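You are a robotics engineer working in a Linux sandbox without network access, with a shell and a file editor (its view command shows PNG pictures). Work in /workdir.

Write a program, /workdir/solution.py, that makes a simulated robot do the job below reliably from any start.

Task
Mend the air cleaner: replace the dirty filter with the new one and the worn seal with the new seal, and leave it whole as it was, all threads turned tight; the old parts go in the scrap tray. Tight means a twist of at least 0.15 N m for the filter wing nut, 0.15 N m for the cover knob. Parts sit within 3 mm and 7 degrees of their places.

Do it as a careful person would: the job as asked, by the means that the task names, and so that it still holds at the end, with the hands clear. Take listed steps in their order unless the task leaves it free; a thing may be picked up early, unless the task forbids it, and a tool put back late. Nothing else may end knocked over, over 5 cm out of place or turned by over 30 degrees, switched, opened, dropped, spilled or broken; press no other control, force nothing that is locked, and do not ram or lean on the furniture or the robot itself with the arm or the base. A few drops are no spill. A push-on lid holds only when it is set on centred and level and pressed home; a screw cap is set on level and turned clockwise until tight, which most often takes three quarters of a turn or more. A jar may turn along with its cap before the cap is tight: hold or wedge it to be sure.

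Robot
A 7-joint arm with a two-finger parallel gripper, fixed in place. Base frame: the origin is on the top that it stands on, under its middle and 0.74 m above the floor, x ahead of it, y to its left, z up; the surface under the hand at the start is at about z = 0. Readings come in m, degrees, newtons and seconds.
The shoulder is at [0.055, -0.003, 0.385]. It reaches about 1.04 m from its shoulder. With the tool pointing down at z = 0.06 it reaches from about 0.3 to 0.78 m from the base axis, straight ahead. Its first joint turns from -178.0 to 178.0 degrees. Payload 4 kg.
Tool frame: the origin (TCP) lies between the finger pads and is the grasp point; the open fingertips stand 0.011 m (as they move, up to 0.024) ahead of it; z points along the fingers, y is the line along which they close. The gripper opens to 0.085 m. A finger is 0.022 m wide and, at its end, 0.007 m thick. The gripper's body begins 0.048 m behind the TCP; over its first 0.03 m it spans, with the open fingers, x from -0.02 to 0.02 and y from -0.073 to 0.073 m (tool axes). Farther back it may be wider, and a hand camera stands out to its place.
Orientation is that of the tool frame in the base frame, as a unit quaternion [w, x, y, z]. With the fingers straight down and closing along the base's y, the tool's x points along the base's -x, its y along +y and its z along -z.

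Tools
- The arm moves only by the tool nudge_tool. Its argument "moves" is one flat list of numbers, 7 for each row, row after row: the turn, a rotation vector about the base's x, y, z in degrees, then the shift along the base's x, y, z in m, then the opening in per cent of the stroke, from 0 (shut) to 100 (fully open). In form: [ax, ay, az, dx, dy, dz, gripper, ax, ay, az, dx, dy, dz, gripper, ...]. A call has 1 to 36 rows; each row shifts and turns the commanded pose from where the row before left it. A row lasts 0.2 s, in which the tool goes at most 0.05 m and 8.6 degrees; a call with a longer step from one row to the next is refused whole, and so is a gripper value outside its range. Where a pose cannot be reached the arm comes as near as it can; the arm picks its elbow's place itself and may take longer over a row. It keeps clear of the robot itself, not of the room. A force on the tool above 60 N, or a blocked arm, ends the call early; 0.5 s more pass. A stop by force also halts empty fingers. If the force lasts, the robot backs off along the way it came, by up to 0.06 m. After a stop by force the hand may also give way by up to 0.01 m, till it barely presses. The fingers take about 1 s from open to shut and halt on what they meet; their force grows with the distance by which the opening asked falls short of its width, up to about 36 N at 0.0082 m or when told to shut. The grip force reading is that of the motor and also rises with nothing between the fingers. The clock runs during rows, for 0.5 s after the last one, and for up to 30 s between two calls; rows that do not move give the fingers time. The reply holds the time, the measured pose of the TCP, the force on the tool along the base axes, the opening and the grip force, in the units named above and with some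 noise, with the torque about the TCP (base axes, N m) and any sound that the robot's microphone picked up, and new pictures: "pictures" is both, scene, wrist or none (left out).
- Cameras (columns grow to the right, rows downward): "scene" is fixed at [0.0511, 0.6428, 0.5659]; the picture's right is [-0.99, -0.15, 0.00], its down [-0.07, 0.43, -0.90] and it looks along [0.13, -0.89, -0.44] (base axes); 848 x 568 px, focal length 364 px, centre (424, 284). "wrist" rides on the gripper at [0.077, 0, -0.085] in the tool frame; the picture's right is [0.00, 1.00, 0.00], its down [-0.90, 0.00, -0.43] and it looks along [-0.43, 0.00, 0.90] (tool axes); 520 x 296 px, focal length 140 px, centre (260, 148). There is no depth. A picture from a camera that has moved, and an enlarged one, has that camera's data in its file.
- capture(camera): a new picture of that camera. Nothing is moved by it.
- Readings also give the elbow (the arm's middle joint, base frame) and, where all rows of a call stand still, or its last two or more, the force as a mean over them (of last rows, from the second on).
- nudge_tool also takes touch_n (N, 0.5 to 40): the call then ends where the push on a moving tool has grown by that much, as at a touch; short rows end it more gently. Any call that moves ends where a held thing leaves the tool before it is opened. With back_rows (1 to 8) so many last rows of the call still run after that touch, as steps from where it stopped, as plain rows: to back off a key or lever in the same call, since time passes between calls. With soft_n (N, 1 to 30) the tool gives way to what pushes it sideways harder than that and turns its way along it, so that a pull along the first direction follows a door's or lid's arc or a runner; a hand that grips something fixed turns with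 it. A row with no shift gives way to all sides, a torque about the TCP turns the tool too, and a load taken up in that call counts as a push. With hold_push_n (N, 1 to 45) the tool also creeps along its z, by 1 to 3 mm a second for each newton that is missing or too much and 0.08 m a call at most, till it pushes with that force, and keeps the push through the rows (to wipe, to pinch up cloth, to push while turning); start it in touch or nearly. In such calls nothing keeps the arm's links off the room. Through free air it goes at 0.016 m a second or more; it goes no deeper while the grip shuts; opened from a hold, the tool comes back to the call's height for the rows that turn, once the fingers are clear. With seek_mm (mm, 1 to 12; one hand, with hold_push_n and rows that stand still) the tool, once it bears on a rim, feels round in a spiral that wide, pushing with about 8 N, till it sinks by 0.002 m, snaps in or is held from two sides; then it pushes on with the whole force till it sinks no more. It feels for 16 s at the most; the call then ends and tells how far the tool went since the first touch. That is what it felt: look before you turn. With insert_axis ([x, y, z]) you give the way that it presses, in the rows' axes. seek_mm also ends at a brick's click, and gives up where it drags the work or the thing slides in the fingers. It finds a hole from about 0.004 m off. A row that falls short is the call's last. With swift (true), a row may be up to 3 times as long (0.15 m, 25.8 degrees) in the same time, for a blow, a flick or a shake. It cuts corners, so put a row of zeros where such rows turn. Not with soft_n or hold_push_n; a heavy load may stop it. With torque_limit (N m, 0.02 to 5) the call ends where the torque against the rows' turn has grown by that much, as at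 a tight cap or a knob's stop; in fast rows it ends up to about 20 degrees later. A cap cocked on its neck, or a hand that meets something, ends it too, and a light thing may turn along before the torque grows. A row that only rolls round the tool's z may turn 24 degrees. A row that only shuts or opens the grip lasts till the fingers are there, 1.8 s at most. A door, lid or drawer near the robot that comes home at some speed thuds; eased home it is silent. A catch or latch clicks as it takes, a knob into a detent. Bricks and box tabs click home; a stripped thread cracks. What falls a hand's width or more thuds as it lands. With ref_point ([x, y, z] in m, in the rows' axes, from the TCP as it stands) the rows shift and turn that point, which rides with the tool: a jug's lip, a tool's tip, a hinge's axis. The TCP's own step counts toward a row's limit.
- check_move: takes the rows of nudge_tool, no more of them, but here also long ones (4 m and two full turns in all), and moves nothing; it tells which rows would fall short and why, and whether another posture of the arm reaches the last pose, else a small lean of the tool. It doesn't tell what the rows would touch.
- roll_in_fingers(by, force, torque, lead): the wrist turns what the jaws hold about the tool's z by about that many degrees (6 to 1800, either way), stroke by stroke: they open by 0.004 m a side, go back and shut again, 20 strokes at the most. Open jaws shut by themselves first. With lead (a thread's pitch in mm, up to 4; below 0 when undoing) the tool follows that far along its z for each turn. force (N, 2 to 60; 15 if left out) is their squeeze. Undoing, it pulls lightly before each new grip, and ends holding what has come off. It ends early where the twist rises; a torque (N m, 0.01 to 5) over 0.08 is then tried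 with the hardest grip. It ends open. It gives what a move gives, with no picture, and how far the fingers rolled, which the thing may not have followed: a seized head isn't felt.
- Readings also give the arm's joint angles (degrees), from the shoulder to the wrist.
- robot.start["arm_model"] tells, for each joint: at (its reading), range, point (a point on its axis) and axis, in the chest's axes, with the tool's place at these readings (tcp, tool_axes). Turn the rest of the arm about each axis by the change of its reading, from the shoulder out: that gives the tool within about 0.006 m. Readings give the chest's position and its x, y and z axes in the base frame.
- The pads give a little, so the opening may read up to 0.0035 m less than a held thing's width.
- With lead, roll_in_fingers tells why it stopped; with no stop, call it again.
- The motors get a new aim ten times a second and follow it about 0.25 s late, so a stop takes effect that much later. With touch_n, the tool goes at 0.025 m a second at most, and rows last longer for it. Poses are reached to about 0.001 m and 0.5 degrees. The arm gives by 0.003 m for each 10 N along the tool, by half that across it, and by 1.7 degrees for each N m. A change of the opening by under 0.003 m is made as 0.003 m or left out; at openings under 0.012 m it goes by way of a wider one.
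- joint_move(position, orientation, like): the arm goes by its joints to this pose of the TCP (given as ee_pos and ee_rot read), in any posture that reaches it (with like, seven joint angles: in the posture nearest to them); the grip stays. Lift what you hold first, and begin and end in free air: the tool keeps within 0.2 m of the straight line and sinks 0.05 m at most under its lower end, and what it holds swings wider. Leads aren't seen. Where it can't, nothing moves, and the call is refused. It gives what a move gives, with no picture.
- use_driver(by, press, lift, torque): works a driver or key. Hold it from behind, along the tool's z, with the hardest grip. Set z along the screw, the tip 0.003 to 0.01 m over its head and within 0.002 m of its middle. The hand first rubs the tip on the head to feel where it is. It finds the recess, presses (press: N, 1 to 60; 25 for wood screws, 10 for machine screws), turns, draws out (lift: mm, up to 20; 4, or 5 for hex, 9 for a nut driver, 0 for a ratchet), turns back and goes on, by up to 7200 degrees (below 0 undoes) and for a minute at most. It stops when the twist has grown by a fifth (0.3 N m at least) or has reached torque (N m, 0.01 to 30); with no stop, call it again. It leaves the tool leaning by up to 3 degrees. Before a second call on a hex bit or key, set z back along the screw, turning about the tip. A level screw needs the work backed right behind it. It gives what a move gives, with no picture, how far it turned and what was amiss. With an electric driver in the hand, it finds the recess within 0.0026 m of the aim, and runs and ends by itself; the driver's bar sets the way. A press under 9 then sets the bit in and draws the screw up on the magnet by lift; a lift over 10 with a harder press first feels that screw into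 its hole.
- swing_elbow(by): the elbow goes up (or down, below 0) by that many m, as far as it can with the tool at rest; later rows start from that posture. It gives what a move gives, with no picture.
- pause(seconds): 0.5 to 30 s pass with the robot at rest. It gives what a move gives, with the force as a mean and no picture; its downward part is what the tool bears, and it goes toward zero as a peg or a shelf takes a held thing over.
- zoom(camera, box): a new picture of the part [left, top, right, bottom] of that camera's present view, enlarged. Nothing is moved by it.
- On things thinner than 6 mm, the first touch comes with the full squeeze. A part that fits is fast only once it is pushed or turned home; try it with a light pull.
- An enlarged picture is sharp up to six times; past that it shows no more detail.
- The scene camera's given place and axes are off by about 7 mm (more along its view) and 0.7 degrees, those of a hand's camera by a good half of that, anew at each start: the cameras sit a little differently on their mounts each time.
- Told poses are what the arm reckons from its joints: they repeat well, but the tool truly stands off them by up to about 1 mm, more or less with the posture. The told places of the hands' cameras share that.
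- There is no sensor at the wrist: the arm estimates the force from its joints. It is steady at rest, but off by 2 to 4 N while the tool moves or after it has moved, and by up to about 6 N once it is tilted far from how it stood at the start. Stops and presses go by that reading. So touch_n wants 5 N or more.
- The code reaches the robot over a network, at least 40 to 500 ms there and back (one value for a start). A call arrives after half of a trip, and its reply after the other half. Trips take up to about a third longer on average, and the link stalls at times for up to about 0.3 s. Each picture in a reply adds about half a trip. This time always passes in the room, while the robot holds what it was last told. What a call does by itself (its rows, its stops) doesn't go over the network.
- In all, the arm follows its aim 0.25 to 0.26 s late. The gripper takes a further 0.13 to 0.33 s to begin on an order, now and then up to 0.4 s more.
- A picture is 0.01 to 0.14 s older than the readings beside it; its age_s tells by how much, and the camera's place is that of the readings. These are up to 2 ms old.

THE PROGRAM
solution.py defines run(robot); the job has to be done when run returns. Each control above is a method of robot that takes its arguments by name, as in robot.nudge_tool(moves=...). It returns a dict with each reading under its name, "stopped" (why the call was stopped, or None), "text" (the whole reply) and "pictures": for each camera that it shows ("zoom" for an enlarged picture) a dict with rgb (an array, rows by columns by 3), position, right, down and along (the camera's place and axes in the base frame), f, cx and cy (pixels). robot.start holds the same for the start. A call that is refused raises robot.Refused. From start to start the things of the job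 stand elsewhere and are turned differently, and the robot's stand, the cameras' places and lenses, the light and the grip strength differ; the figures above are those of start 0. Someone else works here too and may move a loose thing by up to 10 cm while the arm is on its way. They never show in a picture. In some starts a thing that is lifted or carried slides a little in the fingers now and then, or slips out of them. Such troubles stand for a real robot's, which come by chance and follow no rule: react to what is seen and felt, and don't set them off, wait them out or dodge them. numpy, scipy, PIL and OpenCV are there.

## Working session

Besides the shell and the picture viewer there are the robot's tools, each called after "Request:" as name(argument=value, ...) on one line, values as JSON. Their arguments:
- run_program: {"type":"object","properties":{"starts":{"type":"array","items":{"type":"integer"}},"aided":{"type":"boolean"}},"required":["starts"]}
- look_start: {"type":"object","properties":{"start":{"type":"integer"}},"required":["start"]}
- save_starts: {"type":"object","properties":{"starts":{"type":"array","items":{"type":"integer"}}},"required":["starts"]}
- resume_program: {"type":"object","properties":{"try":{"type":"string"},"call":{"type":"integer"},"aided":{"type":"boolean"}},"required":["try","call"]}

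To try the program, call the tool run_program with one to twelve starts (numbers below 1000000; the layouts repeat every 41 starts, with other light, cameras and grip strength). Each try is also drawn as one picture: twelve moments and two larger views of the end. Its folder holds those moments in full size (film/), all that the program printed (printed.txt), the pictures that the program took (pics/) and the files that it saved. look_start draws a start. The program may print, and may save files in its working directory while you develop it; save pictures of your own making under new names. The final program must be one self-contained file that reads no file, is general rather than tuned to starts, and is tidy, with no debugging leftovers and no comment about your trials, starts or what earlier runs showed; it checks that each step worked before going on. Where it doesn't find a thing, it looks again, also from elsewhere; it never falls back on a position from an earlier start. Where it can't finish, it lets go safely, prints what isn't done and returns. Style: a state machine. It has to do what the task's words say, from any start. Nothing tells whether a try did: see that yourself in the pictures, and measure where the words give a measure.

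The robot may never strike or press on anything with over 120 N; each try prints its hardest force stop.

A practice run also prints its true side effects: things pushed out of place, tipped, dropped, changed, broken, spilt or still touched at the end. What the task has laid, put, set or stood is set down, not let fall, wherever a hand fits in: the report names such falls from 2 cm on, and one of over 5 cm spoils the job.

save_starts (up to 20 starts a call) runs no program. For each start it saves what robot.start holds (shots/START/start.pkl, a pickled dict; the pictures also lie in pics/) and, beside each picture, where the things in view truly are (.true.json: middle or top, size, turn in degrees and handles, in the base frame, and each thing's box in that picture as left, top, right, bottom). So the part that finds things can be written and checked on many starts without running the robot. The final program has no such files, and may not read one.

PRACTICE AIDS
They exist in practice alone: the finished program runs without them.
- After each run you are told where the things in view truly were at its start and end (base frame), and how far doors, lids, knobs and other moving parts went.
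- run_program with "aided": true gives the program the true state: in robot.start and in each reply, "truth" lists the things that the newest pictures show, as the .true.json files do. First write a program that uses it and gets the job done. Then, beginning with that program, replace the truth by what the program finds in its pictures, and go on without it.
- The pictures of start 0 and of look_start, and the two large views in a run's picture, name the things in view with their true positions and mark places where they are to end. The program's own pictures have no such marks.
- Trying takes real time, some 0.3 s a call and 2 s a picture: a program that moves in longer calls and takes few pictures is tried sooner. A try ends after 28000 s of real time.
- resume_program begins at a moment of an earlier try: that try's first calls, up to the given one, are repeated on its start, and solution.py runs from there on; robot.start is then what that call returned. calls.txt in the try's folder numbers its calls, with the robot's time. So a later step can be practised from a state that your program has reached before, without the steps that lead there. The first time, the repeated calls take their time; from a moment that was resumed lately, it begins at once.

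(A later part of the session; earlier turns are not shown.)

```bash
cd /workdir; ls; ls runs | tail -20; cat src/a_base.py src/b_parts.py
```

```text
build.sh
dev
layouts.txt
lg.sh
pics
runs
shots
solution.py
src
start0
tile.py
view
018_start14
019_start17
019_start2
019_start28
019_start3
019_start31
019_start8
020_start8
021_start2
022_start2
023_start2
024_start15
024_start2
024_start5
025_start11
025_start15
025_start2
025_start20
025_start5
025_start7
"""Service the air cleaner: swap its filter and seal, then close it up tight.

Lengths are in metres, angles in degrees, poses in the robot's base frame.  A part's own frame has
its origin in the middle of its underside and z along its bore.
"""
import functools
import itertools
import math
from dataclasses import dataclass, field
from enum import Enum, auto

import cv2
import numpy as np
from scipy import ndimage
from scipy.optimize import least_squares
from scipy.spatial.transform import Rotation

UP = np.array([0.0, 0.0, 1.0])


class Setback(Exception):
    """A step did not work out; the state machine may try it again."""


# ---------------------------------------------------------------------------------------------
# Geometry
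# ---------------------------------------------------------------------------------------------

def rot_z(angle):
    c, s = math.cos(math.radians(angle)), math.sin(math.radians(angle))
    return np.array([[c, -s, 0], [s, c, 0], [0, 0, 1]])


def rot_y(angle):
    c, s = math.cos(math.radians(angle)), math.sin(math.radians(angle))
    return np.array([[c, 0, s], [0, 1, 0], [-s, 0, c]])


def wrap(angle, period=360):
    return (angle + period / 2) % period - period / 2


def at_height(point, z):
    return np.array([point[0], point[1], z])


def apart(a, b):
    """Horizontal distance."""
    return math.hypot(a[0] - b[0], a[1] - b[1])


def circle(radius, z, count=64):
    angle = np.arange(count) * 2 * np.pi / count
    return np.stack([radius * np.cos(angle), radius * np.sin(angle), np.full(count, z)], 1)


def lathe(*profile):
    """Corner points of a convex solid of revolution with these (radius, z) rings."""
    return np.vstack([circle(radius, z) for radius, z in profile])


def box(xs, ys, zs):
    return np.array(list(itertools.product(xs, ys, zs)), float)


@dataclass
class Pose:
    p: np.ndarray
    R: np.ndarray = field(default_factory=lambda: np.eye(3))

    def __matmul__(self, other):
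        return Pose(self.p + self.R @ other.p, self.R @ other.R)

    def inverse(self):
        return Pose(-self.R.T @ self.p, self.R.T)

    def apply(self, points):
        return points @ self.R.T + self.p

    def moved(self, shift):
        return Pose(self.p + shift, self.R)

    @property
    def yaw(self):
        """Heading of the x axis, read off the y axis so that it holds at any lean."""
        side = np.cross(UP, self.R[:, 0]) @ self.R[:, 1]
        y = self.R[:, 1] * (1 if side >= 0 else -1)
        return math.degrees(math.atan2(-y[0], y[1]))


# ---------------------------------------------------------------------------------------------
# The robot's build
# ---------------------------------------------------------------------------------------------

SHOULDER = np.array([0.06, 0.0, 0.385])
UPPER_ARM, FOREARM, WRIST_TO_TCP = 0.4208, 0.3143, 0.3095
STROKE = 0.085
PAD_HALF_WIDTH, PAD_LENGTH = 0.011, 0.0375
CAMERA_IN_TOOL = Pose(np.array([0.077, 0.0, -0.085]),
                      np.array([[0, -0.903, -0.43], [1, 0, 0], [0, -0.43, 0.903]]))


def tool_axes(yaw, lean=0.0):
    """Fingers down with the camera towards `yaw`; a lean swings them that way, the camera up."""
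    return rot_z(yaw) @ rot_y(-lean) @ np.diag([1.0, -1.0, -1.0])


def lean_of(pose):
    return math.degrees(math.atan2(pose.R[2, 0], -pose.R[2, 2]))


def bearing(point):
    return math.degrees(math.atan2(point[1] - SHOULDER[1], point[0] - SHOULDER[0]))


def polar(angle, radius, z):
    return at_height(SHOULDER, z) + rot_z(angle)[:, 0] * radius


def fingertip(width):
    """How far the fingertips stand ahead of the TCP at this opening."""
    return math.sqrt(0.0575 ** 2 - (0.037 - (STROKE - width) / 2) ** 2) - 0.033


def finger_boxes(width):
    """The fingers and the front of the gripper as (xs, ys, zs) ranges in the tool frame."""
    half, tip = width / 2, fingertip(width)
    boxes = [((-0.02, 0.02), (-0.05, 0.05), (-0.07, -0.048)),
             ((-0.036, 0.036), (-0.045, 0.045), (-0.11, -0.075))]
    for side in (1, -1):
        boxes += [((-0.011, 0.011), (side * half, side * (half + 0.008)), (tip - PAD_LENGTH, tip)),
                  ((-0.014, 0.014), (side * half, side * (half + 0.02)), (tip - 0.05, tip - 0.02)),
                  ((-0.019, 0.019), (side * (half + 0.002), side * (half + 0.03)), (-0.07, tip - 0.045)),
                  ((-0.02, 0.02), (side * 0.03, side * 0.073), (-0.095, -0.05))]
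    return boxes


WRIST_BOXES = [((0.04, 0.10), (-0.02, 0.02), (-0.125, -0.085)),
               ((-0.055, -0.035), (-0.02, 0.02), (-0.125, -0.087)),
               ((0.0, 0.08), (-0.046, 0.046), (-0.175, -0.145)),
               ((-0.042, 0.042), (-0.042, 0.042), (-0.35, -0.11))]


# ---------------------------------------------------------------------------------------------
# The parts
# ---------------------------------------------------------------------------------------------

@dataclass(frozen=True, eq=False)
class Part:
    name: str
    radius: float
    height: float
    pieces: tuple              # convex solids that make up its outline
    rings: tuple               # other sharp circles: (radius, z, +1 if the tint is higher inside)
    tint: tuple                # weights of red, green and blue that set it off from its background
    hue: tuple                 # ranges of ln(R/G) and of ln(G/B) on it
    patch: tuple               # (inner radius, outer radius, z) of the ring that shows this hue
    seat: float = 0.0          # height of its underside when fitted
    grip_width: float = 0.0
    grip_level: float = 0.0    # how far above its underside the fingertips end
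    squeeze: float = 0.0       # the opening to ask for when holding it
    leans: tuple = (0,)        # leans of the hand that can work it on the stud, best first
    lead: float = 0.0          # pitch of its thread
    free_run: float = 0.0      # how far above its seat it rests before its thread or push fit takes
    period: float = 0.0        # the turn after which it looks the same, 0 if round


def knob_ribs():
    rib = np.vstack([box((0.013,), (-0.003, 0.003), (0.0102, 0.0218)),
                     box((0.0163,), (-0.0013, 0.0013), (0.0102, 0.0218))])
    return tuple(rib @ rot_z(angle).T for angle in np.arange(22.5, 360, 45))


def nut_wings():
    wing = np.array([(x, y, z) for y in (-0.0017, 0.0017) for x, z in
                     ((0.007, 0.002), (0.007, 0.009), (0.0115, 0.017), (0.018, 0.017), (0.02, 0.012))])
    return wing, wing @ rot_z(180).T


def seal(name, tint, hue):
    return Part(name, 0.023, 0.010, (lathe((0.023, 0), (0.023, 0.010)),), ((0.0133, 0.010, -1),),
                tint, hue, (0.014, 0.022, 0.008), seat=0.030, grip_width=0.046, grip_level=0.002,
                squeeze=0.041, leans=(30, 40, 50, 58, -30), free_run=0.012)


def filter_element(name, hue):
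    return Part(name, 0.029, 0.048, (lathe((0.029, 0.045), (0.029, 0.048)),), ((0.0047, 0.048, -1),),
                (1, 0, -1), hue, (0.008, 0.027, 0.048), seat=0.040, grip_width=0.058,
                grip_level=0.034, leans=(0, 15, 25, 35, 45, -20))


TAN = ((0.10, 0.55), (0.15, 0.70))
NEW_SEAL = seal("new seal", (-1, 1.5, -0.5), ((-2.5, -0.25), (0.08, 1.2)))
WORN_SEAL = seal("worn seal", (1, 0, -1), TAN)
NEW_FILTER = filter_element("new filter", ((0.45, 1.5), (0.55, 2.5)))
DIRTY_FILTER = filter_element("dirty filter", TAN)
NUT = Part("wing nut", 0.020, 0.017,
           (lathe((0.0095, 0), (0.0095, 0.0078), (0.0083, 0.009)), *nut_wings()), (),
           (0.3, 0.7, -1), ((-0.05, 0.55), (0.2, 3.0)), (0.005, 0.010, 0.008), seat=0.088,
           grip_width=0.019, grip_level=0.0017, lead=0.00125, free_run=0.007, period=180)
COVER = Part("cover", 0.0495, 0.098,
             (lathe((0.0497, 0.002), (0.046, 0.080), (0.042, 0.084)),
              lathe((0.020, 0.084), (0.020, 0.097), (0.019, 0.098))), ((0.004, 0.098, -1),),
             (1, -0.7, -0.3), ((0.45, 2.5), (-0.3, 0.55)), (0.026, 0.042, 0.07), seat=0.030,
             grip_width=0.040, grip_level=0.0862)
KNOB = Part("knob", 0.016, 0.023,
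            (lathe((0.011, 0), (0.011, 0.0093)), lathe((0.0146, 0.0093), (0.0146, 0.022), (0.0137, 0.023)),
             *knob_ribs()), (),
            (-0.5, -0.25, -0.25), ((-0.20, 0.30), (-0.20, 0.35)), (0.0, 0.013, 0.020), seat=0.128,
            grip_width=0.030, grip_level=0.008, lead=0.001, free_run=0.0065, period=45)
PAN = Part("base", 0.053, 0.040, (), ((0.050, 0.030, 1), (0.051, 0.040, -1)),
           (0.33, 0.33, 0.33), ((-0.20, 0.35), (-0.20, 0.40)), (0.025, 0.058, 0.030))

STUD_TIP = 0.137
PLATE_RADIUS = 0.10
TRAY_SIZE, TRAY_HEIGHT, TRAY_WALL, TRAY_FLOOR = np.array([0.19, 0.14]), 0.03, 0.01, 0.004


@functools.cache
def grip_on(part, lean):
    """Pose of the tool in the frame of an upright part that it holds with this lean."""
    axes, tip = tool_axes(0, lean), fingertip(part.grip_width)
    pad = box(np.linspace(-PAD_HALF_WIDTH, PAD_HALF_WIDTH, 23), (0,),
              np.linspace(tip - PAD_LENGTH, tip, 38)) @ axes.T
    level = part.grip_level - pad[:, 2].min()
    return Pose(np.array([-pad[pad[:, 2] + level <= part.height, 0].mean(), 0, level]), axes)


def envelope(part):
    return lathe((part.radius, 0), (part.radius, part.height))[::4]
```

```bash
cd /workdir; cat src/c_vision.py
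```

```text
# ---------------------------------------------------------------------------------------------
# Seeing
# ---------------------------------------------------------------------------------------------

def sample(image, pixels):
    """Interpolate an image at an array of (column, row) places; zero outside it."""
    pixels = (pixels - 0.5).astype(np.float32)
    return cv2.remap(image, pixels[..., 0], pixels[..., 1], cv2.INTER_LINEAR)


def ramp(value, low, high):
    return np.clip((value - low) / (high - low), 0, 1)


def band(value, limits, soft=0.06):
    return ramp(value, limits[0] - soft, limits[0] + soft) * ramp(value, limits[1] + soft, limits[1] - soft)


class View:
    """A picture with its camera.  A wrist view also knows which pixels the hand hides."""

    def __init__(self, picture, mount=None, width=None):
        self.rgb = cv2.GaussianBlur(picture["rgb"].astype(np.float32), (0, 0), 0.7)
        self.focal, self.centre = picture["f"], np.array([picture["cx"], picture["cy"]])
        axes = np.stack([picture["right"], picture["down"], picture["along"]], 1)
        self.camera = self.told = Pose(np.array(picture["position"]), Rotation.from_matrix(axes).as_matrix())
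        self.width = width
        self.clear = np.ones(self.rgb.shape[:2], np.float32)
        logs = np.log(self.rgb + 6)
        self.light = logs.mean(-1)
        self.red_green, self.green_blue = logs[..., 0] - logs[..., 1], logs[..., 1] - logs[..., 2]
        if mount is not None:
            self.remount(mount)

    @property
    def hand(self):
        return self.told @ CAMERA_IN_TOOL.inverse()

    def shift_camera(self, mount):
        """Correct the told camera by `mount`: a shift and a rotation vector in its own axes."""
        self.camera = self.told @ Pose(mount[:3], Rotation.from_rotvec(mount[3:]).as_matrix())

    def remount(self, mount):
        self.shift_camera(mount)
        self.clear[:] = 1
        for ranges in finger_boxes(self.width):
            self.hide(self.hand.apply(box(*ranges)))

    def hide(self, points):
        corners = cv2.convexHull(np.clip(self.project(points), -3000, 3000).astype(np.int32))
        cv2.fillConvexPoly(self.clear, corners, 0)
        cv2.polylines(self.clear, [corners], True, 0, 5)

    def project(self, points):
        local = (points - self.camera.p) @ self.camera.R
        return self.centre + self.focal * local[..., :2] / np.maximum(local[..., 2:], 1e-3)

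    def pixel_size(self, point):
        return max((point - self.camera.p) @ self.camera.R[:, 2], 0.02) / self.focal

    def coloured_like(self, part):
        return (band(self.red_green, part.hue[0]) * band(self.green_blue, part.hue[1])).astype(np.float32)

    def bench_top(self):
        """How much each pixel looks like the bare bench, the bluest broad surface within reach."""
        blue = cv2.GaussianBlur(-self.red_green - self.green_blue, (0, 0), 0.8)
        spots = self.project(np.array([[polar(angle, radius, 0) for angle in range(-110, 111, 2)]
                                       for radius in np.arange(0.2, 0.85, 0.02)]))
        seen = sample(self.clear, spots) > 0.99
        if seen.sum() < 50:
            return np.zeros_like(blue)
        blues, lights = sample(blue, spots)[seen], sample(self.light, spots)[seen]
        level = np.median(blues[blues > np.percentile(blues, 92) - 0.12])
        light = np.median(lights[blues > level - 0.1])
        return (band(blue - level, (-0.16, 0.3), 0.04) * ramp(self.light - light, 0.65, 0.5)
                * self.clear).astype(np.float32)


class Grid:
    """Square cells over a stretch of the bench; arrays on it are indexed [y, x]."""

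    def __init__(self, middle, half, step):
        self.step = step
        self.xs, self.ys = (m + np.arange(-h, h + step / 2, step) for m, h in
                            zip(middle[:2], np.broadcast_to(half, 2)))
        self.x, self.y = np.meshgrid(self.xs, self.ys)

    def points(self, z=0.0):
        return np.stack([self.x, self.y, np.full(self.x.shape, z)], -1)

    def distance(self, point):
        return np.hypot(self.x - point[0], self.y - point[1])

    def pixels(self, points):
        return (points[..., :2] - (self.xs[0], self.ys[0])) / self.step + 0.5

    def best(self, score):
        cell = np.unravel_index(np.argmax(score), score.shape)
        return np.array([self.x[cell], self.y[cell], 0.0]), float(score[cell])


def mean_over(kernel, values, valid):
    """Mean of the valid values under a kernel at every cell, and the share that was valid."""
    kernel = kernel.astype(np.float32) / kernel.sum()
    share = cv2.filter2D(valid, -1, kernel, borderType=cv2.BORDER_CONSTANT)
    total = cv2.filter2D(values * valid, -1, kernel, borderType=cv2.BORDER_CONSTANT)
    return total / np.maximum(share, 0.05), share


def colour_match(view, part, grid, support):
    """For each cell, how well the part standing there explains the colours; NaN where unseen."""
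    inner, outer, z = part.patch
    margin = PLATE_RADIUS if part is PAN else part.radius * 1.1
    reach = Grid((0, 0), math.ceil(margin * 1.5 / grid.step) * grid.step, grid.step).distance((0, 0))
    pixels = view.project(grid.points(support + z))
    colour, valid = sample(view.coloured_like(part), pixels), sample(view.clear, pixels)
    inside, share = mean_over((reach >= inner) & (reach <= outer), colour, valid)
    around, _ = mean_over((reach >= margin) & (reach <= margin * 1.5), colour, valid)
    return np.where(share > 0.6, inside - around, np.nan)


def agreed(scores):
    """Per cell the mean of the two best views, so that a hidden view does no harm."""
    ranked = -np.sort(-np.array(scores), axis=0)
    best = np.nan_to_num(ranked[0], nan=-1.0)
    if len(scores) == 1:
        return best
    return (best + np.where(np.isnan(ranked[1]), 0.6 * best, ranked[1])) / 2


def outline(view, part, pose, spacing=5):
    """Points on the part's visible edges (own frame), with the picture direction of falling tint."""
    eye = pose.inverse().apply(view.camera.p)
    hulls, points, normals = [], [np.zeros((0, 3))], [np.zeros((0, 2))]
    for piece in part.pieces:
        pixels = view.project(pose.apply(piece))
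        order = cv2.convexHull(pixels.astype(np.float32), returnPoints=False)[:, 0]
        hulls.append((piece[order], pixels[order]))

    def uncovered(found, skip=None):
        pixels = view.project(pose.apply(found))
        keep = np.ones(len(found), bool)
        for index, (_, hull) in enumerate(hulls):
            if index != skip:
                contour = hull.astype(np.float32)
                keep &= [cv2.pointPolygonTest(contour, tuple(map(float, p)), True) < -1.5 for p in pixels]
        return keep

    for index, (corners, pixels) in enumerate(hulls):
        sides = np.roll(pixels, -1, 0) - pixels
        lengths = np.linalg.norm(sides, axis=1) + 1e-9
        ends = np.cumsum(lengths)
        along = np.arange(spacing / 2, ends[-1], spacing)
        side = np.searchsorted(ends, along)
        share = (1 - (ends[side] - along) / lengths[side])[:, None]
        found = corners[side] * (1 - share) + np.roll(corners, -1, 0)[side] * share
        normal = sides[side][:, ::-1] * (1, -1) / lengths[side][:, None]
        normal *= np.sign(np.sum((pixels[side] - pixels.mean(0)) * normal, 1))[:, None]
        keep = uncovered(found, index) if len(found) else np.zeros(0, bool)
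        points.append(found[keep])
        normals.append(normal[keep])
    for radius, z, sign in part.rings:
        count = int(np.clip(2 * np.pi * radius / view.pixel_size(pose.p) / spacing, 12, 120))
        found = circle(radius, z, count)
        pixels = view.project(pose.apply(found))
        normal = (np.roll(pixels, -1, 0) - np.roll(pixels, 1, 0))[:, ::-1] * (1, -1)
        normal *= sign * np.sign(np.sum((pixels - pixels.mean(0)) * normal, 1))[:, None]
        normal /= np.linalg.norm(normal, axis=1, keepdims=True) + 1e-9
        # A bore's wall shows only where it faces the camera, its dark depth only where it does not.
        facing = np.sum((found - eye)[:, :2] * found[:, :2], 1) / radius / abs(eye[2] - z)
        keep = facing > 0.05 if part is PAN else (facing < 0.05) | (radius < 0.01)
        points.append(found[keep])
        normals.append(normal[keep])
    points, normals = np.vstack(points), np.vstack(normals)
    if len(points):
        keep = sample(view.clear, view.project(pose.apply(points))[None])[0] > 0.99
        points, normals = points[keep], normals[keep]
    return points, normals


def trace(view, part, pose, reach):
    """Find the picture's edges within `reach` (m) of the part's outline.

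    Returns the model points, the pixels found for them, their normals and which ones are sharp.
    """
    points, normals = outline(view, part, pose)
    if not len(points):
        return points, normals, normals, np.zeros(0, bool)
    pixels = view.project(pose.apply(points))
    span = max(2.0, reach / view.pixel_size(pose.apply(UP * part.height)))
    steps = np.arange(-span - 1, span + 1.01, 0.5)
    places = pixels[:, None] + normals[:, None] * steps[:, None]
    profile = sample(view.rgb @ np.float32(part.tint), places)
    valid = sample(view.clear, places) > 0.99
    fall = (profile[:, :-4] - profile[:, 4:]) * (valid[:, :-4] & valid[:, 4:])
    steps = steps[2:-2]
    peak = np.clip(np.argmax(fall * (1 - 0.4 * (steps / span) ** 2), 1), 1, len(steps) - 2)
    before, top, after = (fall[np.arange(len(peak)), peak + k] for k in (-1, 0, 1))
    offset = steps[peak] + 0.25 * np.clip((before - after) / np.minimum(before - 2 * top + after, -1e-6), -2, 2)
    sharp = (top > 3.5) & (top >= before) & (top >= after)
    return points, pixels + normals * offset[:, None], normals, sharp


def misfit(view, pose, traced):
    """Distances (mm) from the outline at this pose to the traced edges."""
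    points, pixels, normals, sharp = traced
    error = np.sum((view.project(pose.apply(points)) - pixels) * normals, 1)
    return (error * view.pixel_size(pose.apply(points.mean(0))) * 1000)[sharp] if len(points) else error


def fit_outline(view, part, place, spreads, reach):
    """Adjust the numbers that `place` turns into a pose until the outline lies on the picture's edges.

    `spreads` says how far from zero each number is likely to be.  Returns the numbers and the share
    of the outline that the picture bears out.
    """
    spreads = np.array(spreads, float)
    scaled = np.zeros(len(spreads))
    for stage in (reach, reach / 2, reach / 4, 0.001, 0.001):
        traced = trace(view, part, place(scaled * spreads), stage)
        if traced[3].sum() < 10:
            return scaled * spreads, 0.0
        scaled = least_squares(lambda x: np.r_[misfit(view, place(x * spreads), traced), 0.3 * x], scaled,
                               loss="cauchy", f_scale=max(0.25, stage * 200), max_nfev=25).x
    pose = place(scaled * spreads)
    traced = trace(view, part, pose, 0.002)
    close = abs(misfit(view, pose, traced)) < max(0.5, 700 * view.pixel_size(pose.p))
    return scaled * spreads, close.sum() / max(len(traced[3]), 25)


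def best_overlay(view, part, poses, shifts):
    """The pose and the shift, of those given, that lay the outline best on the picture's edges."""
    step = np.linalg.norm(shifts[1] - shifts[0]) / view.pixel_size(poses[0].p)
    tint = cv2.GaussianBlur(view.rgb @ np.float32(part.tint), (0, 0), max(0.8, 0.5 * step))
    fall = -np.dstack([cv2.Sobel(tint, -1, 1, 0), cv2.Sobel(tint, -1, 0, 1)]) / 8
    fall *= (view.clear / np.sqrt((fall ** 2).sum(-1) + (4 / max(2, step)) ** 2))[..., None]
    best = -1.0, poses[0], shifts[0]
    for pose in poses:
        points, normals = outline(view, part, pose, spacing=8)
        if len(points) >= 10:
            agreement = (sample(fall, view.project(pose.apply(points) + shifts[:, None])) * normals).sum(-1)
            scores = (np.maximum(agreement, 0) ** 3).mean(1)
            if scores.max() > best[0]:
                best = scores.max(), pose, shifts[scores.argmax()]
    return best[1:]


def turns_of(part, pose):
    """The poses that a part which is not round could be in, turned about its own axis."""
    turns = np.arange(-part.period / 2, part.period / 2, 5) if part.period else [0]
    return [pose @ Pose(np.zeros(3), rot_z(turn)) for turn in turns]


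def has_colour(view, part, pose):
    inner, outer, z = part.patch
    pixels = view.project(pose.apply(circle((inner + outer) / 2, z)))[None]
    seen = sample(view.clear, pixels)
    return (sample(view.coloured_like(part), pixels) * seen).sum() > 0.3 * seen.sum() > 0


def measure_standing(view, part, near, within):
    """Pose of a part that stands upright at the height of `near`, and how sure that is (0 to 1)."""
    step = max(0.001, within / 20)
    shifts = Grid((0, 0), within, step).points().reshape(-1, 3)
    guess, shift = best_overlay(view, part, turns_of(part, Pose(near)), shifts)

    def place(x):
        return Pose(near + shift + (x[0], x[1], 0), guess.R @ rot_z(x[2]))

    numbers, sure = fit_outline(view, part, place, (0.005, 0.005, 8), 0.002 + step)
    return place(numbers), sure * has_colour(view, part, place(numbers))


def measure_held(view, part, expected):
    """Pose in the tool frame of the part between the pads, and how sure that is (0 to 1).

    One picture tells depth poorly, so that is left alone unless the part has plainly slid.
    """
    hand = view.hand
    pivot = expected.apply(UP * (part.grip_level + part.height) / 2)
    results = []
    for span, spreads in ((0.001, (0.003, 0.0005, 1e-6, 1e-3, 8)), (0.014, (0.003, 0.0005, 0.003, 3, 8))):
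        slides = Grid((0, 0), span, 0.001).points().reshape(-1, 3)[:, (0, 2, 1)] * (1, 1, span > 0.001)
        guess, shift = best_overlay(view, part, turns_of(part, hand @ expected), slides @ hand.R.T)

        def in_hand(x):
            swing = Pose(pivot + shift @ hand.R + x[:3], rot_y(x[3])) @ Pose(-pivot)
            return swing @ hand.inverse() @ guess @ Pose(np.zeros(3), rot_z(x[4]))

        numbers, sure = fit_outline(view, part, lambda x: hand @ in_hand(x), spreads, 0.0025)
        results.append((in_hand(numbers), sure * has_colour(view, part, hand @ in_hand(numbers))))
        if results[-1][1] > 0.6 and np.linalg.norm(results[-1][0].p - expected.p) < 0.0018:
            return results[-1]
    return max(results, key=lambda result: result[1])


def calibrate_mount(views, spot):
    """Find the wrist camera's true seat, and the cover's place, from several views of the cover."""
    spreads = np.array([0.004] * 3 + [0.006] * 3 + [0.03] * 2)
    scaled = np.zeros(8)

    def settle(x):
        for view in views:
            view.shift_camera((x * spreads)[:6])
        return Pose(spot + (*(x * spreads)[6:], 0))

    def errors(x, traced):
        pose = settle(x)
        return np.concatenate([misfit(view, pose, edges) for view, edges in zip(views, traced)] + [x])

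    for reach in (0.016, 0.008, 0.004, 0.0015, 0.001):
        traced = [trace(view, COVER, settle(scaled), reach) for view in views]
        scaled = least_squares(errors, scaled, args=(traced,), loss="cauchy", f_scale=max(0.4, reach * 200)).x
    pose = settle(scaled)
    sure = min(np.sum(abs(misfit(view, pose, edges)) < 0.6) / max(len(edges[3]), 25)
               for view, edges in zip(views, traced))
    return (scaled * spreads)[:6], pose.p, sure


def tray_match(views, grid):
    """Best (pose, score) for the tray: a patch of its size that is not bench, with bench around it."""
    pixels = [view.project(grid.points(TRAY_HEIGHT / 2)) for view in views]
    valid = sum(sample(view.clear, uv) for view, uv in zip(views, pixels))
    bench = sum(sample(view.bench_top(), uv) for view, uv in zip(views, pixels)) / np.maximum(valid, 1e-3)
    valid = np.minimum(valid, 1)
    cells = Grid((0, 0), math.ceil(0.16 / grid.step) * grid.step, grid.step).points()
    best = Pose(np.zeros(3)), -1.0
    for yaw in range(0, 180, 3):
        beyond = (abs((cells @ rot_z(yaw))[..., :2]) - TRAY_SIZE / 2).max(-1)
        inside, share = mean_over(beyond < -0.004, bench, valid)
        around, rim = mean_over((beyond > 0.004) & (beyond < 0.03), bench, valid)
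        spot, score = grid.best(np.where((share > 0.45) & (rim > 0.35), around - inside, -1))
        if score > best[1]:
            best = Pose(spot, rot_z(yaw)), score
    return best
```

```bash
cd /workdir; cat src/d_bench.py src/e_arm.py
```

```text
# ---------------------------------------------------------------------------------------------
# The work place
# ---------------------------------------------------------------------------------------------

@dataclass
class Solid:
    """An upright prism from the bench to `top`: a rectangle with these half sides, grown by a radius."""
    pose: Pose
    top: float
    radius: float = 0.0
    half: tuple = (0.0, 0.0)

    def beside(self, points):
        local = abs((points - self.pose.p) @ self.pose.R)[..., :2] - self.half
        return np.linalg.norm(np.maximum(local, 0), axis=-1) + np.minimum(local.max(-1), 0) - self.radius

    def distance(self, points):
        beside, above = self.beside(points), points[..., 2] - self.top
        return np.where((beside > 0) & (above > 0), np.hypot(beside, above), np.maximum(beside, above))

    def corners(self, margin=0.0):
        (x, y), ring = self.half, circle(self.radius + margin, 0, 16)
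        corners = box((-x, x), (-y, y), (0, self.top))[:, None] + ring
        return Pose(at_height(self.pose.p, 0), self.pose.R).apply(corners.reshape(-1, 3))


ROBOT_STAND = [Solid(Pose(np.array([0.0225, 0.0425, 0])), 0.10, half=(0.1025, 0.1675)),
               Solid(Pose(SHOULDER), 0.30, 0.055), Solid(Pose(np.array([-0.05, 0.17, 0])), 0.30, 0.04)]


def arm_posture(hand):
    """The wrist and the elbow (kept up) for this tool pose, and the degrees left to a joint's limit."""
    wrist = hand.p - WRIST_TO_TCP * hand.R[:, 2]
    span = np.linalg.norm(wrist - SHOULDER)
    cosine = (span ** 2 - UPPER_ARM ** 2 - FOREARM ** 2) / (2 * UPPER_ARM * FOREARM)
    bend = math.acos(min(1.0, max(-1.0, cosine)))
    tilt = (math.atan2(apart(wrist, SHOULDER), wrist[2] - SHOULDER[2])
            - math.atan2(FOREARM * math.sin(bend), UPPER_ARM + FOREARM * math.cos(bend)))
    upper_arm = rot_z(bearing(wrist)) @ rot_y(math.degrees(tilt))
    forearm = upper_arm @ rot_y(math.degrees(bend))[:, 2]
    flex = math.acos(min(1.0, forearm @ hand.R[:, 2]))
    margin = min(145 - math.degrees(bend), 117 - math.degrees(flex), 112 - abs(bearing(wrist)),
                 (UPPER_ARM + FOREARM - span) * 600)
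    return wrist, SHOULDER + UPPER_ARM * upper_arm[:, 2], margin


@functools.cache
def hand_points(width):
    """Points all over the hand, in the tool frame."""
    return np.vstack([box(*(np.linspace(low, high, 2 + int(abs(high - low) / 0.035)) for low, high in ranges))
                      for ranges in finger_boxes(width) + WRIST_BOXES])


class Bench:
    """Where things are, and how much room they leave."""

    LEVELS = np.arange(0, 0.40, 0.01)
    TALLEST = 0.28

    def __init__(self):
        self.grid = Grid((0.25, 0), (0.9, 1.05), 0.01)
        self.stud = None
        self.tray = None
        self.stack = [WORN_SEAL, DIRTY_FILTER, NUT, COVER, KNOB]
        self.loose = {}
        self.bare = np.ones(self.grid.x.shape, np.float32)
        self.room = np.ones((len(self.LEVELS), *self.grid.x.shape))

    def solids(self, without=()):
        """The known things; `without` names parts, PAN (the whole cleaner) or Goal.TRAY to leave out."""
        found = ROBOT_STAND + [Solid(pose, pose.p[2] + part.height, part.radius)
                               for part, pose in self.loose.items() if part not in without]
        if self.stud is not None and PAN not in without:
            middle = Pose(self.stud)
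            found += [Solid(middle, 0.015, PLATE_RADIUS), Solid(middle, PAN.height, PAN.radius),
                      Solid(middle, STUD_TIP, 0.008)]
            found += [Solid(middle, part.seat + part.height, part.radius) for part in self.stack]
        if self.tray is not None and Goal.TRAY not in without:
            x, y = (TRAY_SIZE - TRAY_WALL) / 2
            for middle, half in (((x, 0), (0, y)), ((-x, 0), (0, y)), ((0, y), (x, 0)), ((0, -y), (x, 0))):
                found.append(Solid(self.tray @ Pose(at_height(middle, 0)), TRAY_HEIGHT, TRAY_WALL / 2, half))
        return found

    def tray_block(self):
        return Solid(self.tray, TRAY_HEIGHT, half=TRAY_SIZE / 2)

    def in_tray(self, point):
        return self.tray_block().beside(point) < -TRAY_WALL

    def mask(self, view, without=()):
        """Hide the known things in a view."""
        for solid in self.solids(without):
            if solid.top < view.camera.p[2] - 0.05:
                view.hide(solid.corners(0.003))
        return view

    def chart_bare(self, views):
        """Map the bare bench: all that some view shows as such."""
        seen = np.max([sample(view.bench_top(), view.project(self.grid.points())) for view in views], axis=0)
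        self.bare = ndimage.binary_opening(seen > 0.6, iterations=2).astype(np.float32)

    def chart_room(self, views):
        """Map the distance to unknown things, which fill all space that no line of sight has crossed."""
        free = np.zeros(self.room.shape, bool)
        for view in views:
            backdrop = view.bench_top()
            for solid in self.solids()[:1] + self.solids()[len(ROBOT_STAND):] + [self.tray_block()]:
                corners = np.clip(view.project(solid.corners(0.015)), -3000, 3000).astype(np.int32)
                cv2.fillConvexPoly(backdrop, cv2.convexHull(corners), 1)
            backdrop = cv2.morphologyEx(backdrop * view.clear, cv2.MORPH_OPEN, np.ones((5, 5)))
            free |= np.array([sample(backdrop, view.project(self.grid.points(z))) > 0.5 for z in self.LEVELS])
        free[self.LEVELS > self.TALLEST] = True
        filled = np.logical_and.accumulate(~ndimage.binary_opening(free, np.ones((3, 1, 1))), axis=0)
        filled &= ndimage.binary_opening(filled[2])
        self.room = (ndimage.distance_transform_edt(~filled) - ndimage.distance_transform_edt(filled)) * 0.01

    def awkwardness(self, hand, points, solids):
        """Zero for a tool pose with ample reach and room for these points of it; over 4 for a bad one."""
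        wrist, elbow, margin = arm_posture(hand)
        forearm = np.linspace(wrist, elbow, 6)[:4, None] + box(*[(-0.035, 0.035)] * 3)
        points = np.vstack([hand.apply(points), *forearm])
        cells = np.c_[points[:, 2] / 0.01, self.grid.pixels(points)[:, ::-1] - 0.5]
        unknown = ndimage.map_coordinates(self.room, cells.T, order=1, mode="nearest").min()
        known = min(solid.distance(points).min() for solid in solids)
        return (5 * max(0, 1 - margin / 12) ** 2 + 5 * max(0, 1 - known / 0.02) ** 2
                + 2 * float(np.clip(1 - unknown / 0.04, 0, 2)) ** 2)

    def spot(self, part, views, near=None, rejected=()):
        """The most likely place of a part, by its colour and the bare bench around it, and its score."""
        step = max(0.0025, part.radius / 8)
        grid = Grid((0.25, 0), (0.9, 1.05), step) if near is None else Grid(near, 0.25, step)
        support = COVER.seat if part is COVER and part in self.stack else 0.0
        score = agreed([colour_match(view, part, grid, support) for view in views])
        reach = Grid((0, 0), 0.16, 0.01).distance((0, 0)) - (PLATE_RADIUS if support or part is PAN else part.radius)
        around, _ = mean_over((reach > 0.015) & (reach < 0.05), self.bare, np.ones_like(self.bare))
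        score *= 0.4 + 0.6 * ramp(sample(around, self.grid.pixels(grid.points())), 0.2, 0.7)
        for place in rejected:
            score[grid.distance(place) < part.radius + 0.015] = -1
        place, score = grid.best(score)
        return at_height(place, support), score

    def parking(self, part, rejected=()):
        """Good places to set a part aside: near the cleaner, with room all round and out of the way."""
        cells = self.grid.points()
        room = ndimage.distance_transform_edt(self.bare) * self.grid.step
        for solid in self.solids((part,)) + [self.tray_block()]:
            room = np.minimum(room, solid.beside(cells))
        for other, pose in self.loose.items():
            if other in (NEW_SEAL, NEW_FILTER) and part is COVER:
                lane = Pose(pose.p, rot_z(bearing(pose.p))) @ Pose(np.array([-0.08, 0, 0]))
                room = np.minimum(room, Solid(lane, 0, half=(0.08, 0.02)).beside(cells))
        for place in rejected:
            room = np.minimum(room, self.grid.distance(place))
        reach = self.grid.distance(SHOULDER)
        score = (np.minimum(room - part.radius, 0.075) - 0.06 * self.grid.distance(self.stud)
                 - np.maximum(0, abs(reach - 0.47) - 0.14))
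        score[abs(np.arctan2(self.grid.y, self.grid.x - SHOULDER[0])) > math.radians(98)] = -1
        places = []
        for _ in range(4):
            places.append(self.grid.best(score)[0])
            score[self.grid.distance(places[-1]) < 0.03] = -1
        return places

    def tray_places(self, part):
        """Free places for a part in the tray; the first part leaves room for the second."""
        x, y = TRAY_SIZE / 2 - TRAY_WALL - part.radius - 0.011
        places = self.tray.apply(box(np.linspace(-x, x, 5), (-y, 0, y), (TRAY_FLOOR,)))
        others = [pose.p for other, pose in self.loose.items() if other is not part and self.in_tray(pose.p)]
        if not others:
            return [place for place in places if apart(place, self.tray.p) >= x - 0.001]
        return [place for place in places if all(apart(place, other) > 0.062 for other in others)]


# ---------------------------------------------------------------------------------------------
# Moving
# ---------------------------------------------------------------------------------------------

FAST, CARRY, GENTLE, SLOW, CREEP = 0.04, 0.02, 0.01, 0.003, 0.001    # metres a row


def turn_between(a, b):
    return Rotation.from_matrix(b.R @ a.R.T).as_rotvec(degrees=True)


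def straight(start, end):
    turn = turn_between(start, end)
    return lambda s: Pose(start.p + s * (end.p - start.p),
                          Rotation.from_rotvec(s * turn, degrees=True).as_matrix() @ start.R)


def swing(start, end, roll=0.0):
    """The way between two tool poses on which the wrist goes round the shoulder and unwinds `roll`."""
    def coordinates(pose, roll):
        wrist = pose.p - WRIST_TO_TCP * pose.R[:, 2]
        angle = bearing(wrist)
        return np.array([angle, apart(wrist, SHOULDER), pose.p[2],
                         roll + wrap(pose.yaw - angle - roll), lean_of(pose)])

    first, last = coordinates(start, roll), coordinates(end, 0)

    def way(s):
        angle, radius, z, yaw, lean = first + s * (last - first)
        axes = tool_axes(angle + yaw, lean)
        return Pose(at_height(polar(angle, radius, 0) + WRIST_TO_TCP * axes[:, 2], z), axes)

    return way


class Arm:
    """The robot's controls.  Rows add to the commanded pose, so that is tracked as `aim`."""

    def __init__(self, robot):
        self.robot, self.reading = robot, robot.start
        self.aim, self.opening = self.pose, STROKE
        self.lens = robot.start["pictures"]["wrist"]
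        self.mount = np.zeros(6)

    @property
    def pose(self):
        w, *xyz = self.reading["ee_rot"]
        return Pose(np.array(self.reading["ee_pos"]), Rotation.from_quat([*xyz, w]).as_matrix())

    @property
    def width(self):
        return self.reading["width"]

    @property
    def twist(self):
        return self.reading["torque"][2]

    @property
    def roll(self):
        return self.reading["joint angles"][6]

    def rows(self, poses):
        """Rows through these poses, rounded so that the robot takes them as they are, and their end."""
        values, end = [], self.aim
        for pose in poses:
            turn, shift = turn_between(end, pose).round(1), (pose.p - end.p).round(4)
            values += [*turn.tolist(), *shift.tolist(), 100 * self.opening / STROKE]
            end = Pose(end.p + shift, Rotation.from_rotvec(turn, degrees=True).as_matrix() @ end.R)
        return values, end

    def follow(self, poses, **guard):
        """One row to each pose.  True if the guard (a touch or a torque) ended the move."""
        moves, end = self.rows(poses)
        self.reading = self.robot.nudge_tool(moves=moves, **guard)
        stopped = self.reading["stopped"] or next((key for key in self.reading if "out of reach" in key), None)
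        self.aim = self.pose if stopped else end
        if stopped and not (guard and "asked" in stopped):
            raise Setback(stopped)
        return bool(stopped)

    def glide(self, way, pace, **guard):
        """Follow way(0) to way(1) with a soft start and end.  True if the guard ended the move."""
        marks = [way(s) for s in np.linspace(0, 1, 13)]
        length = 12 * max(max(np.linalg.norm(b.p - a.p) / pace,
                              np.linalg.norm(turn_between(a, b)) / min(7.5, 300 * pace))
                          for a, b in zip(marks, marks[1:]))
        if length * pace < 0.0003:
            return False
        calls = math.ceil(length / 34)
        count = math.ceil(length / calls) + 2
        steps = np.minimum(3, np.minimum(np.arange(count), np.arange(count)[::-1]) + 1)
        return any(self.follow([way((call + share) / calls) for share in np.cumsum(steps) / steps.sum()], **guard)
                   for call in range(calls))

    def go(self, target, pace, **guard):
        return self.glide(straight(self.aim, target), pace, **guard)

    def settle(self, target, pace=GENTLE):
        """Go to a pose in free air and take out what the readings show to be left."""
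        self.go(target, pace)
        error = max(np.linalg.norm(self.pose.p - target.p) * 1000, np.linalg.norm(turn_between(self.pose, target)))
        if error > 0.7:
            self.aim = straight(self.aim, self.pose)(1 if error > 1.5 else 0.5)
            self.go(target, GENTLE)

    def feel(self, target, pace, force=6):
        """Go straight towards a pose.  True if something stopped the tool twice at the same place."""
        stop = None
        while self.go(target, pace if stop is None else min(pace, 0.002), touch_n=force):
            if stop is not None and np.linalg.norm(self.pose.p - stop) < 0.0012:
                return True
            stop = self.pose.p
        return False

    def seek(self):
        """Feel round for a hole, pressing down."""
        self.reading = self.robot.nudge_tool(moves=self.rows([self.aim] * 3)[0], hold_push_n=8, seek_mm=3,
                                             insert_axis=[0, 0, -1])
        self.aim = self.pose

    def grip(self, opening):
        self.opening = min(opening, STROKE)
        self.follow([self.aim])

    def raise_elbow(self):
        if abs(self.reading["joint angles"][2]) > 35:
            self.reading = self.robot.swing_elbow(by=0.3)

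    def can_follow(self, poses):
        return "would fall short" not in self.robot.check_move(moves=self.rows(poses)[0])

    def look(self):
        return View(self.robot.capture(camera="wrist")["pictures"]["wrist"], self.mount, self.width)

    def look_from_scene(self):
        return View(self.robot.capture(camera="scene")["pictures"]["scene"])

    def close_up(self, point, half):
        """An enlarged wrist view that reaches `half` above and below a point."""
        camera = self.pose @ CAMERA_IN_TOOL
        x, y, depth = camera.inverse().apply(point) - self.mount[:3]
        size = np.array(self.lens["rgb"].shape[1::-1])
        reach = size / size[1] * np.clip(self.lens["f"] * half / depth, 25, size[1] / 2)
        middle = np.array([self.lens["cx"], self.lens["cy"]]) + self.lens["f"] * np.array([x, y]) / depth
        middle = np.clip(middle, reach, size - reach)
        reply = self.robot.zoom(camera="wrist", box=[int(edge) for edge in (*(middle - reach), *(middle + reach))])
        return View(reply["pictures"]["zoom"], self.mount, self.width)
```

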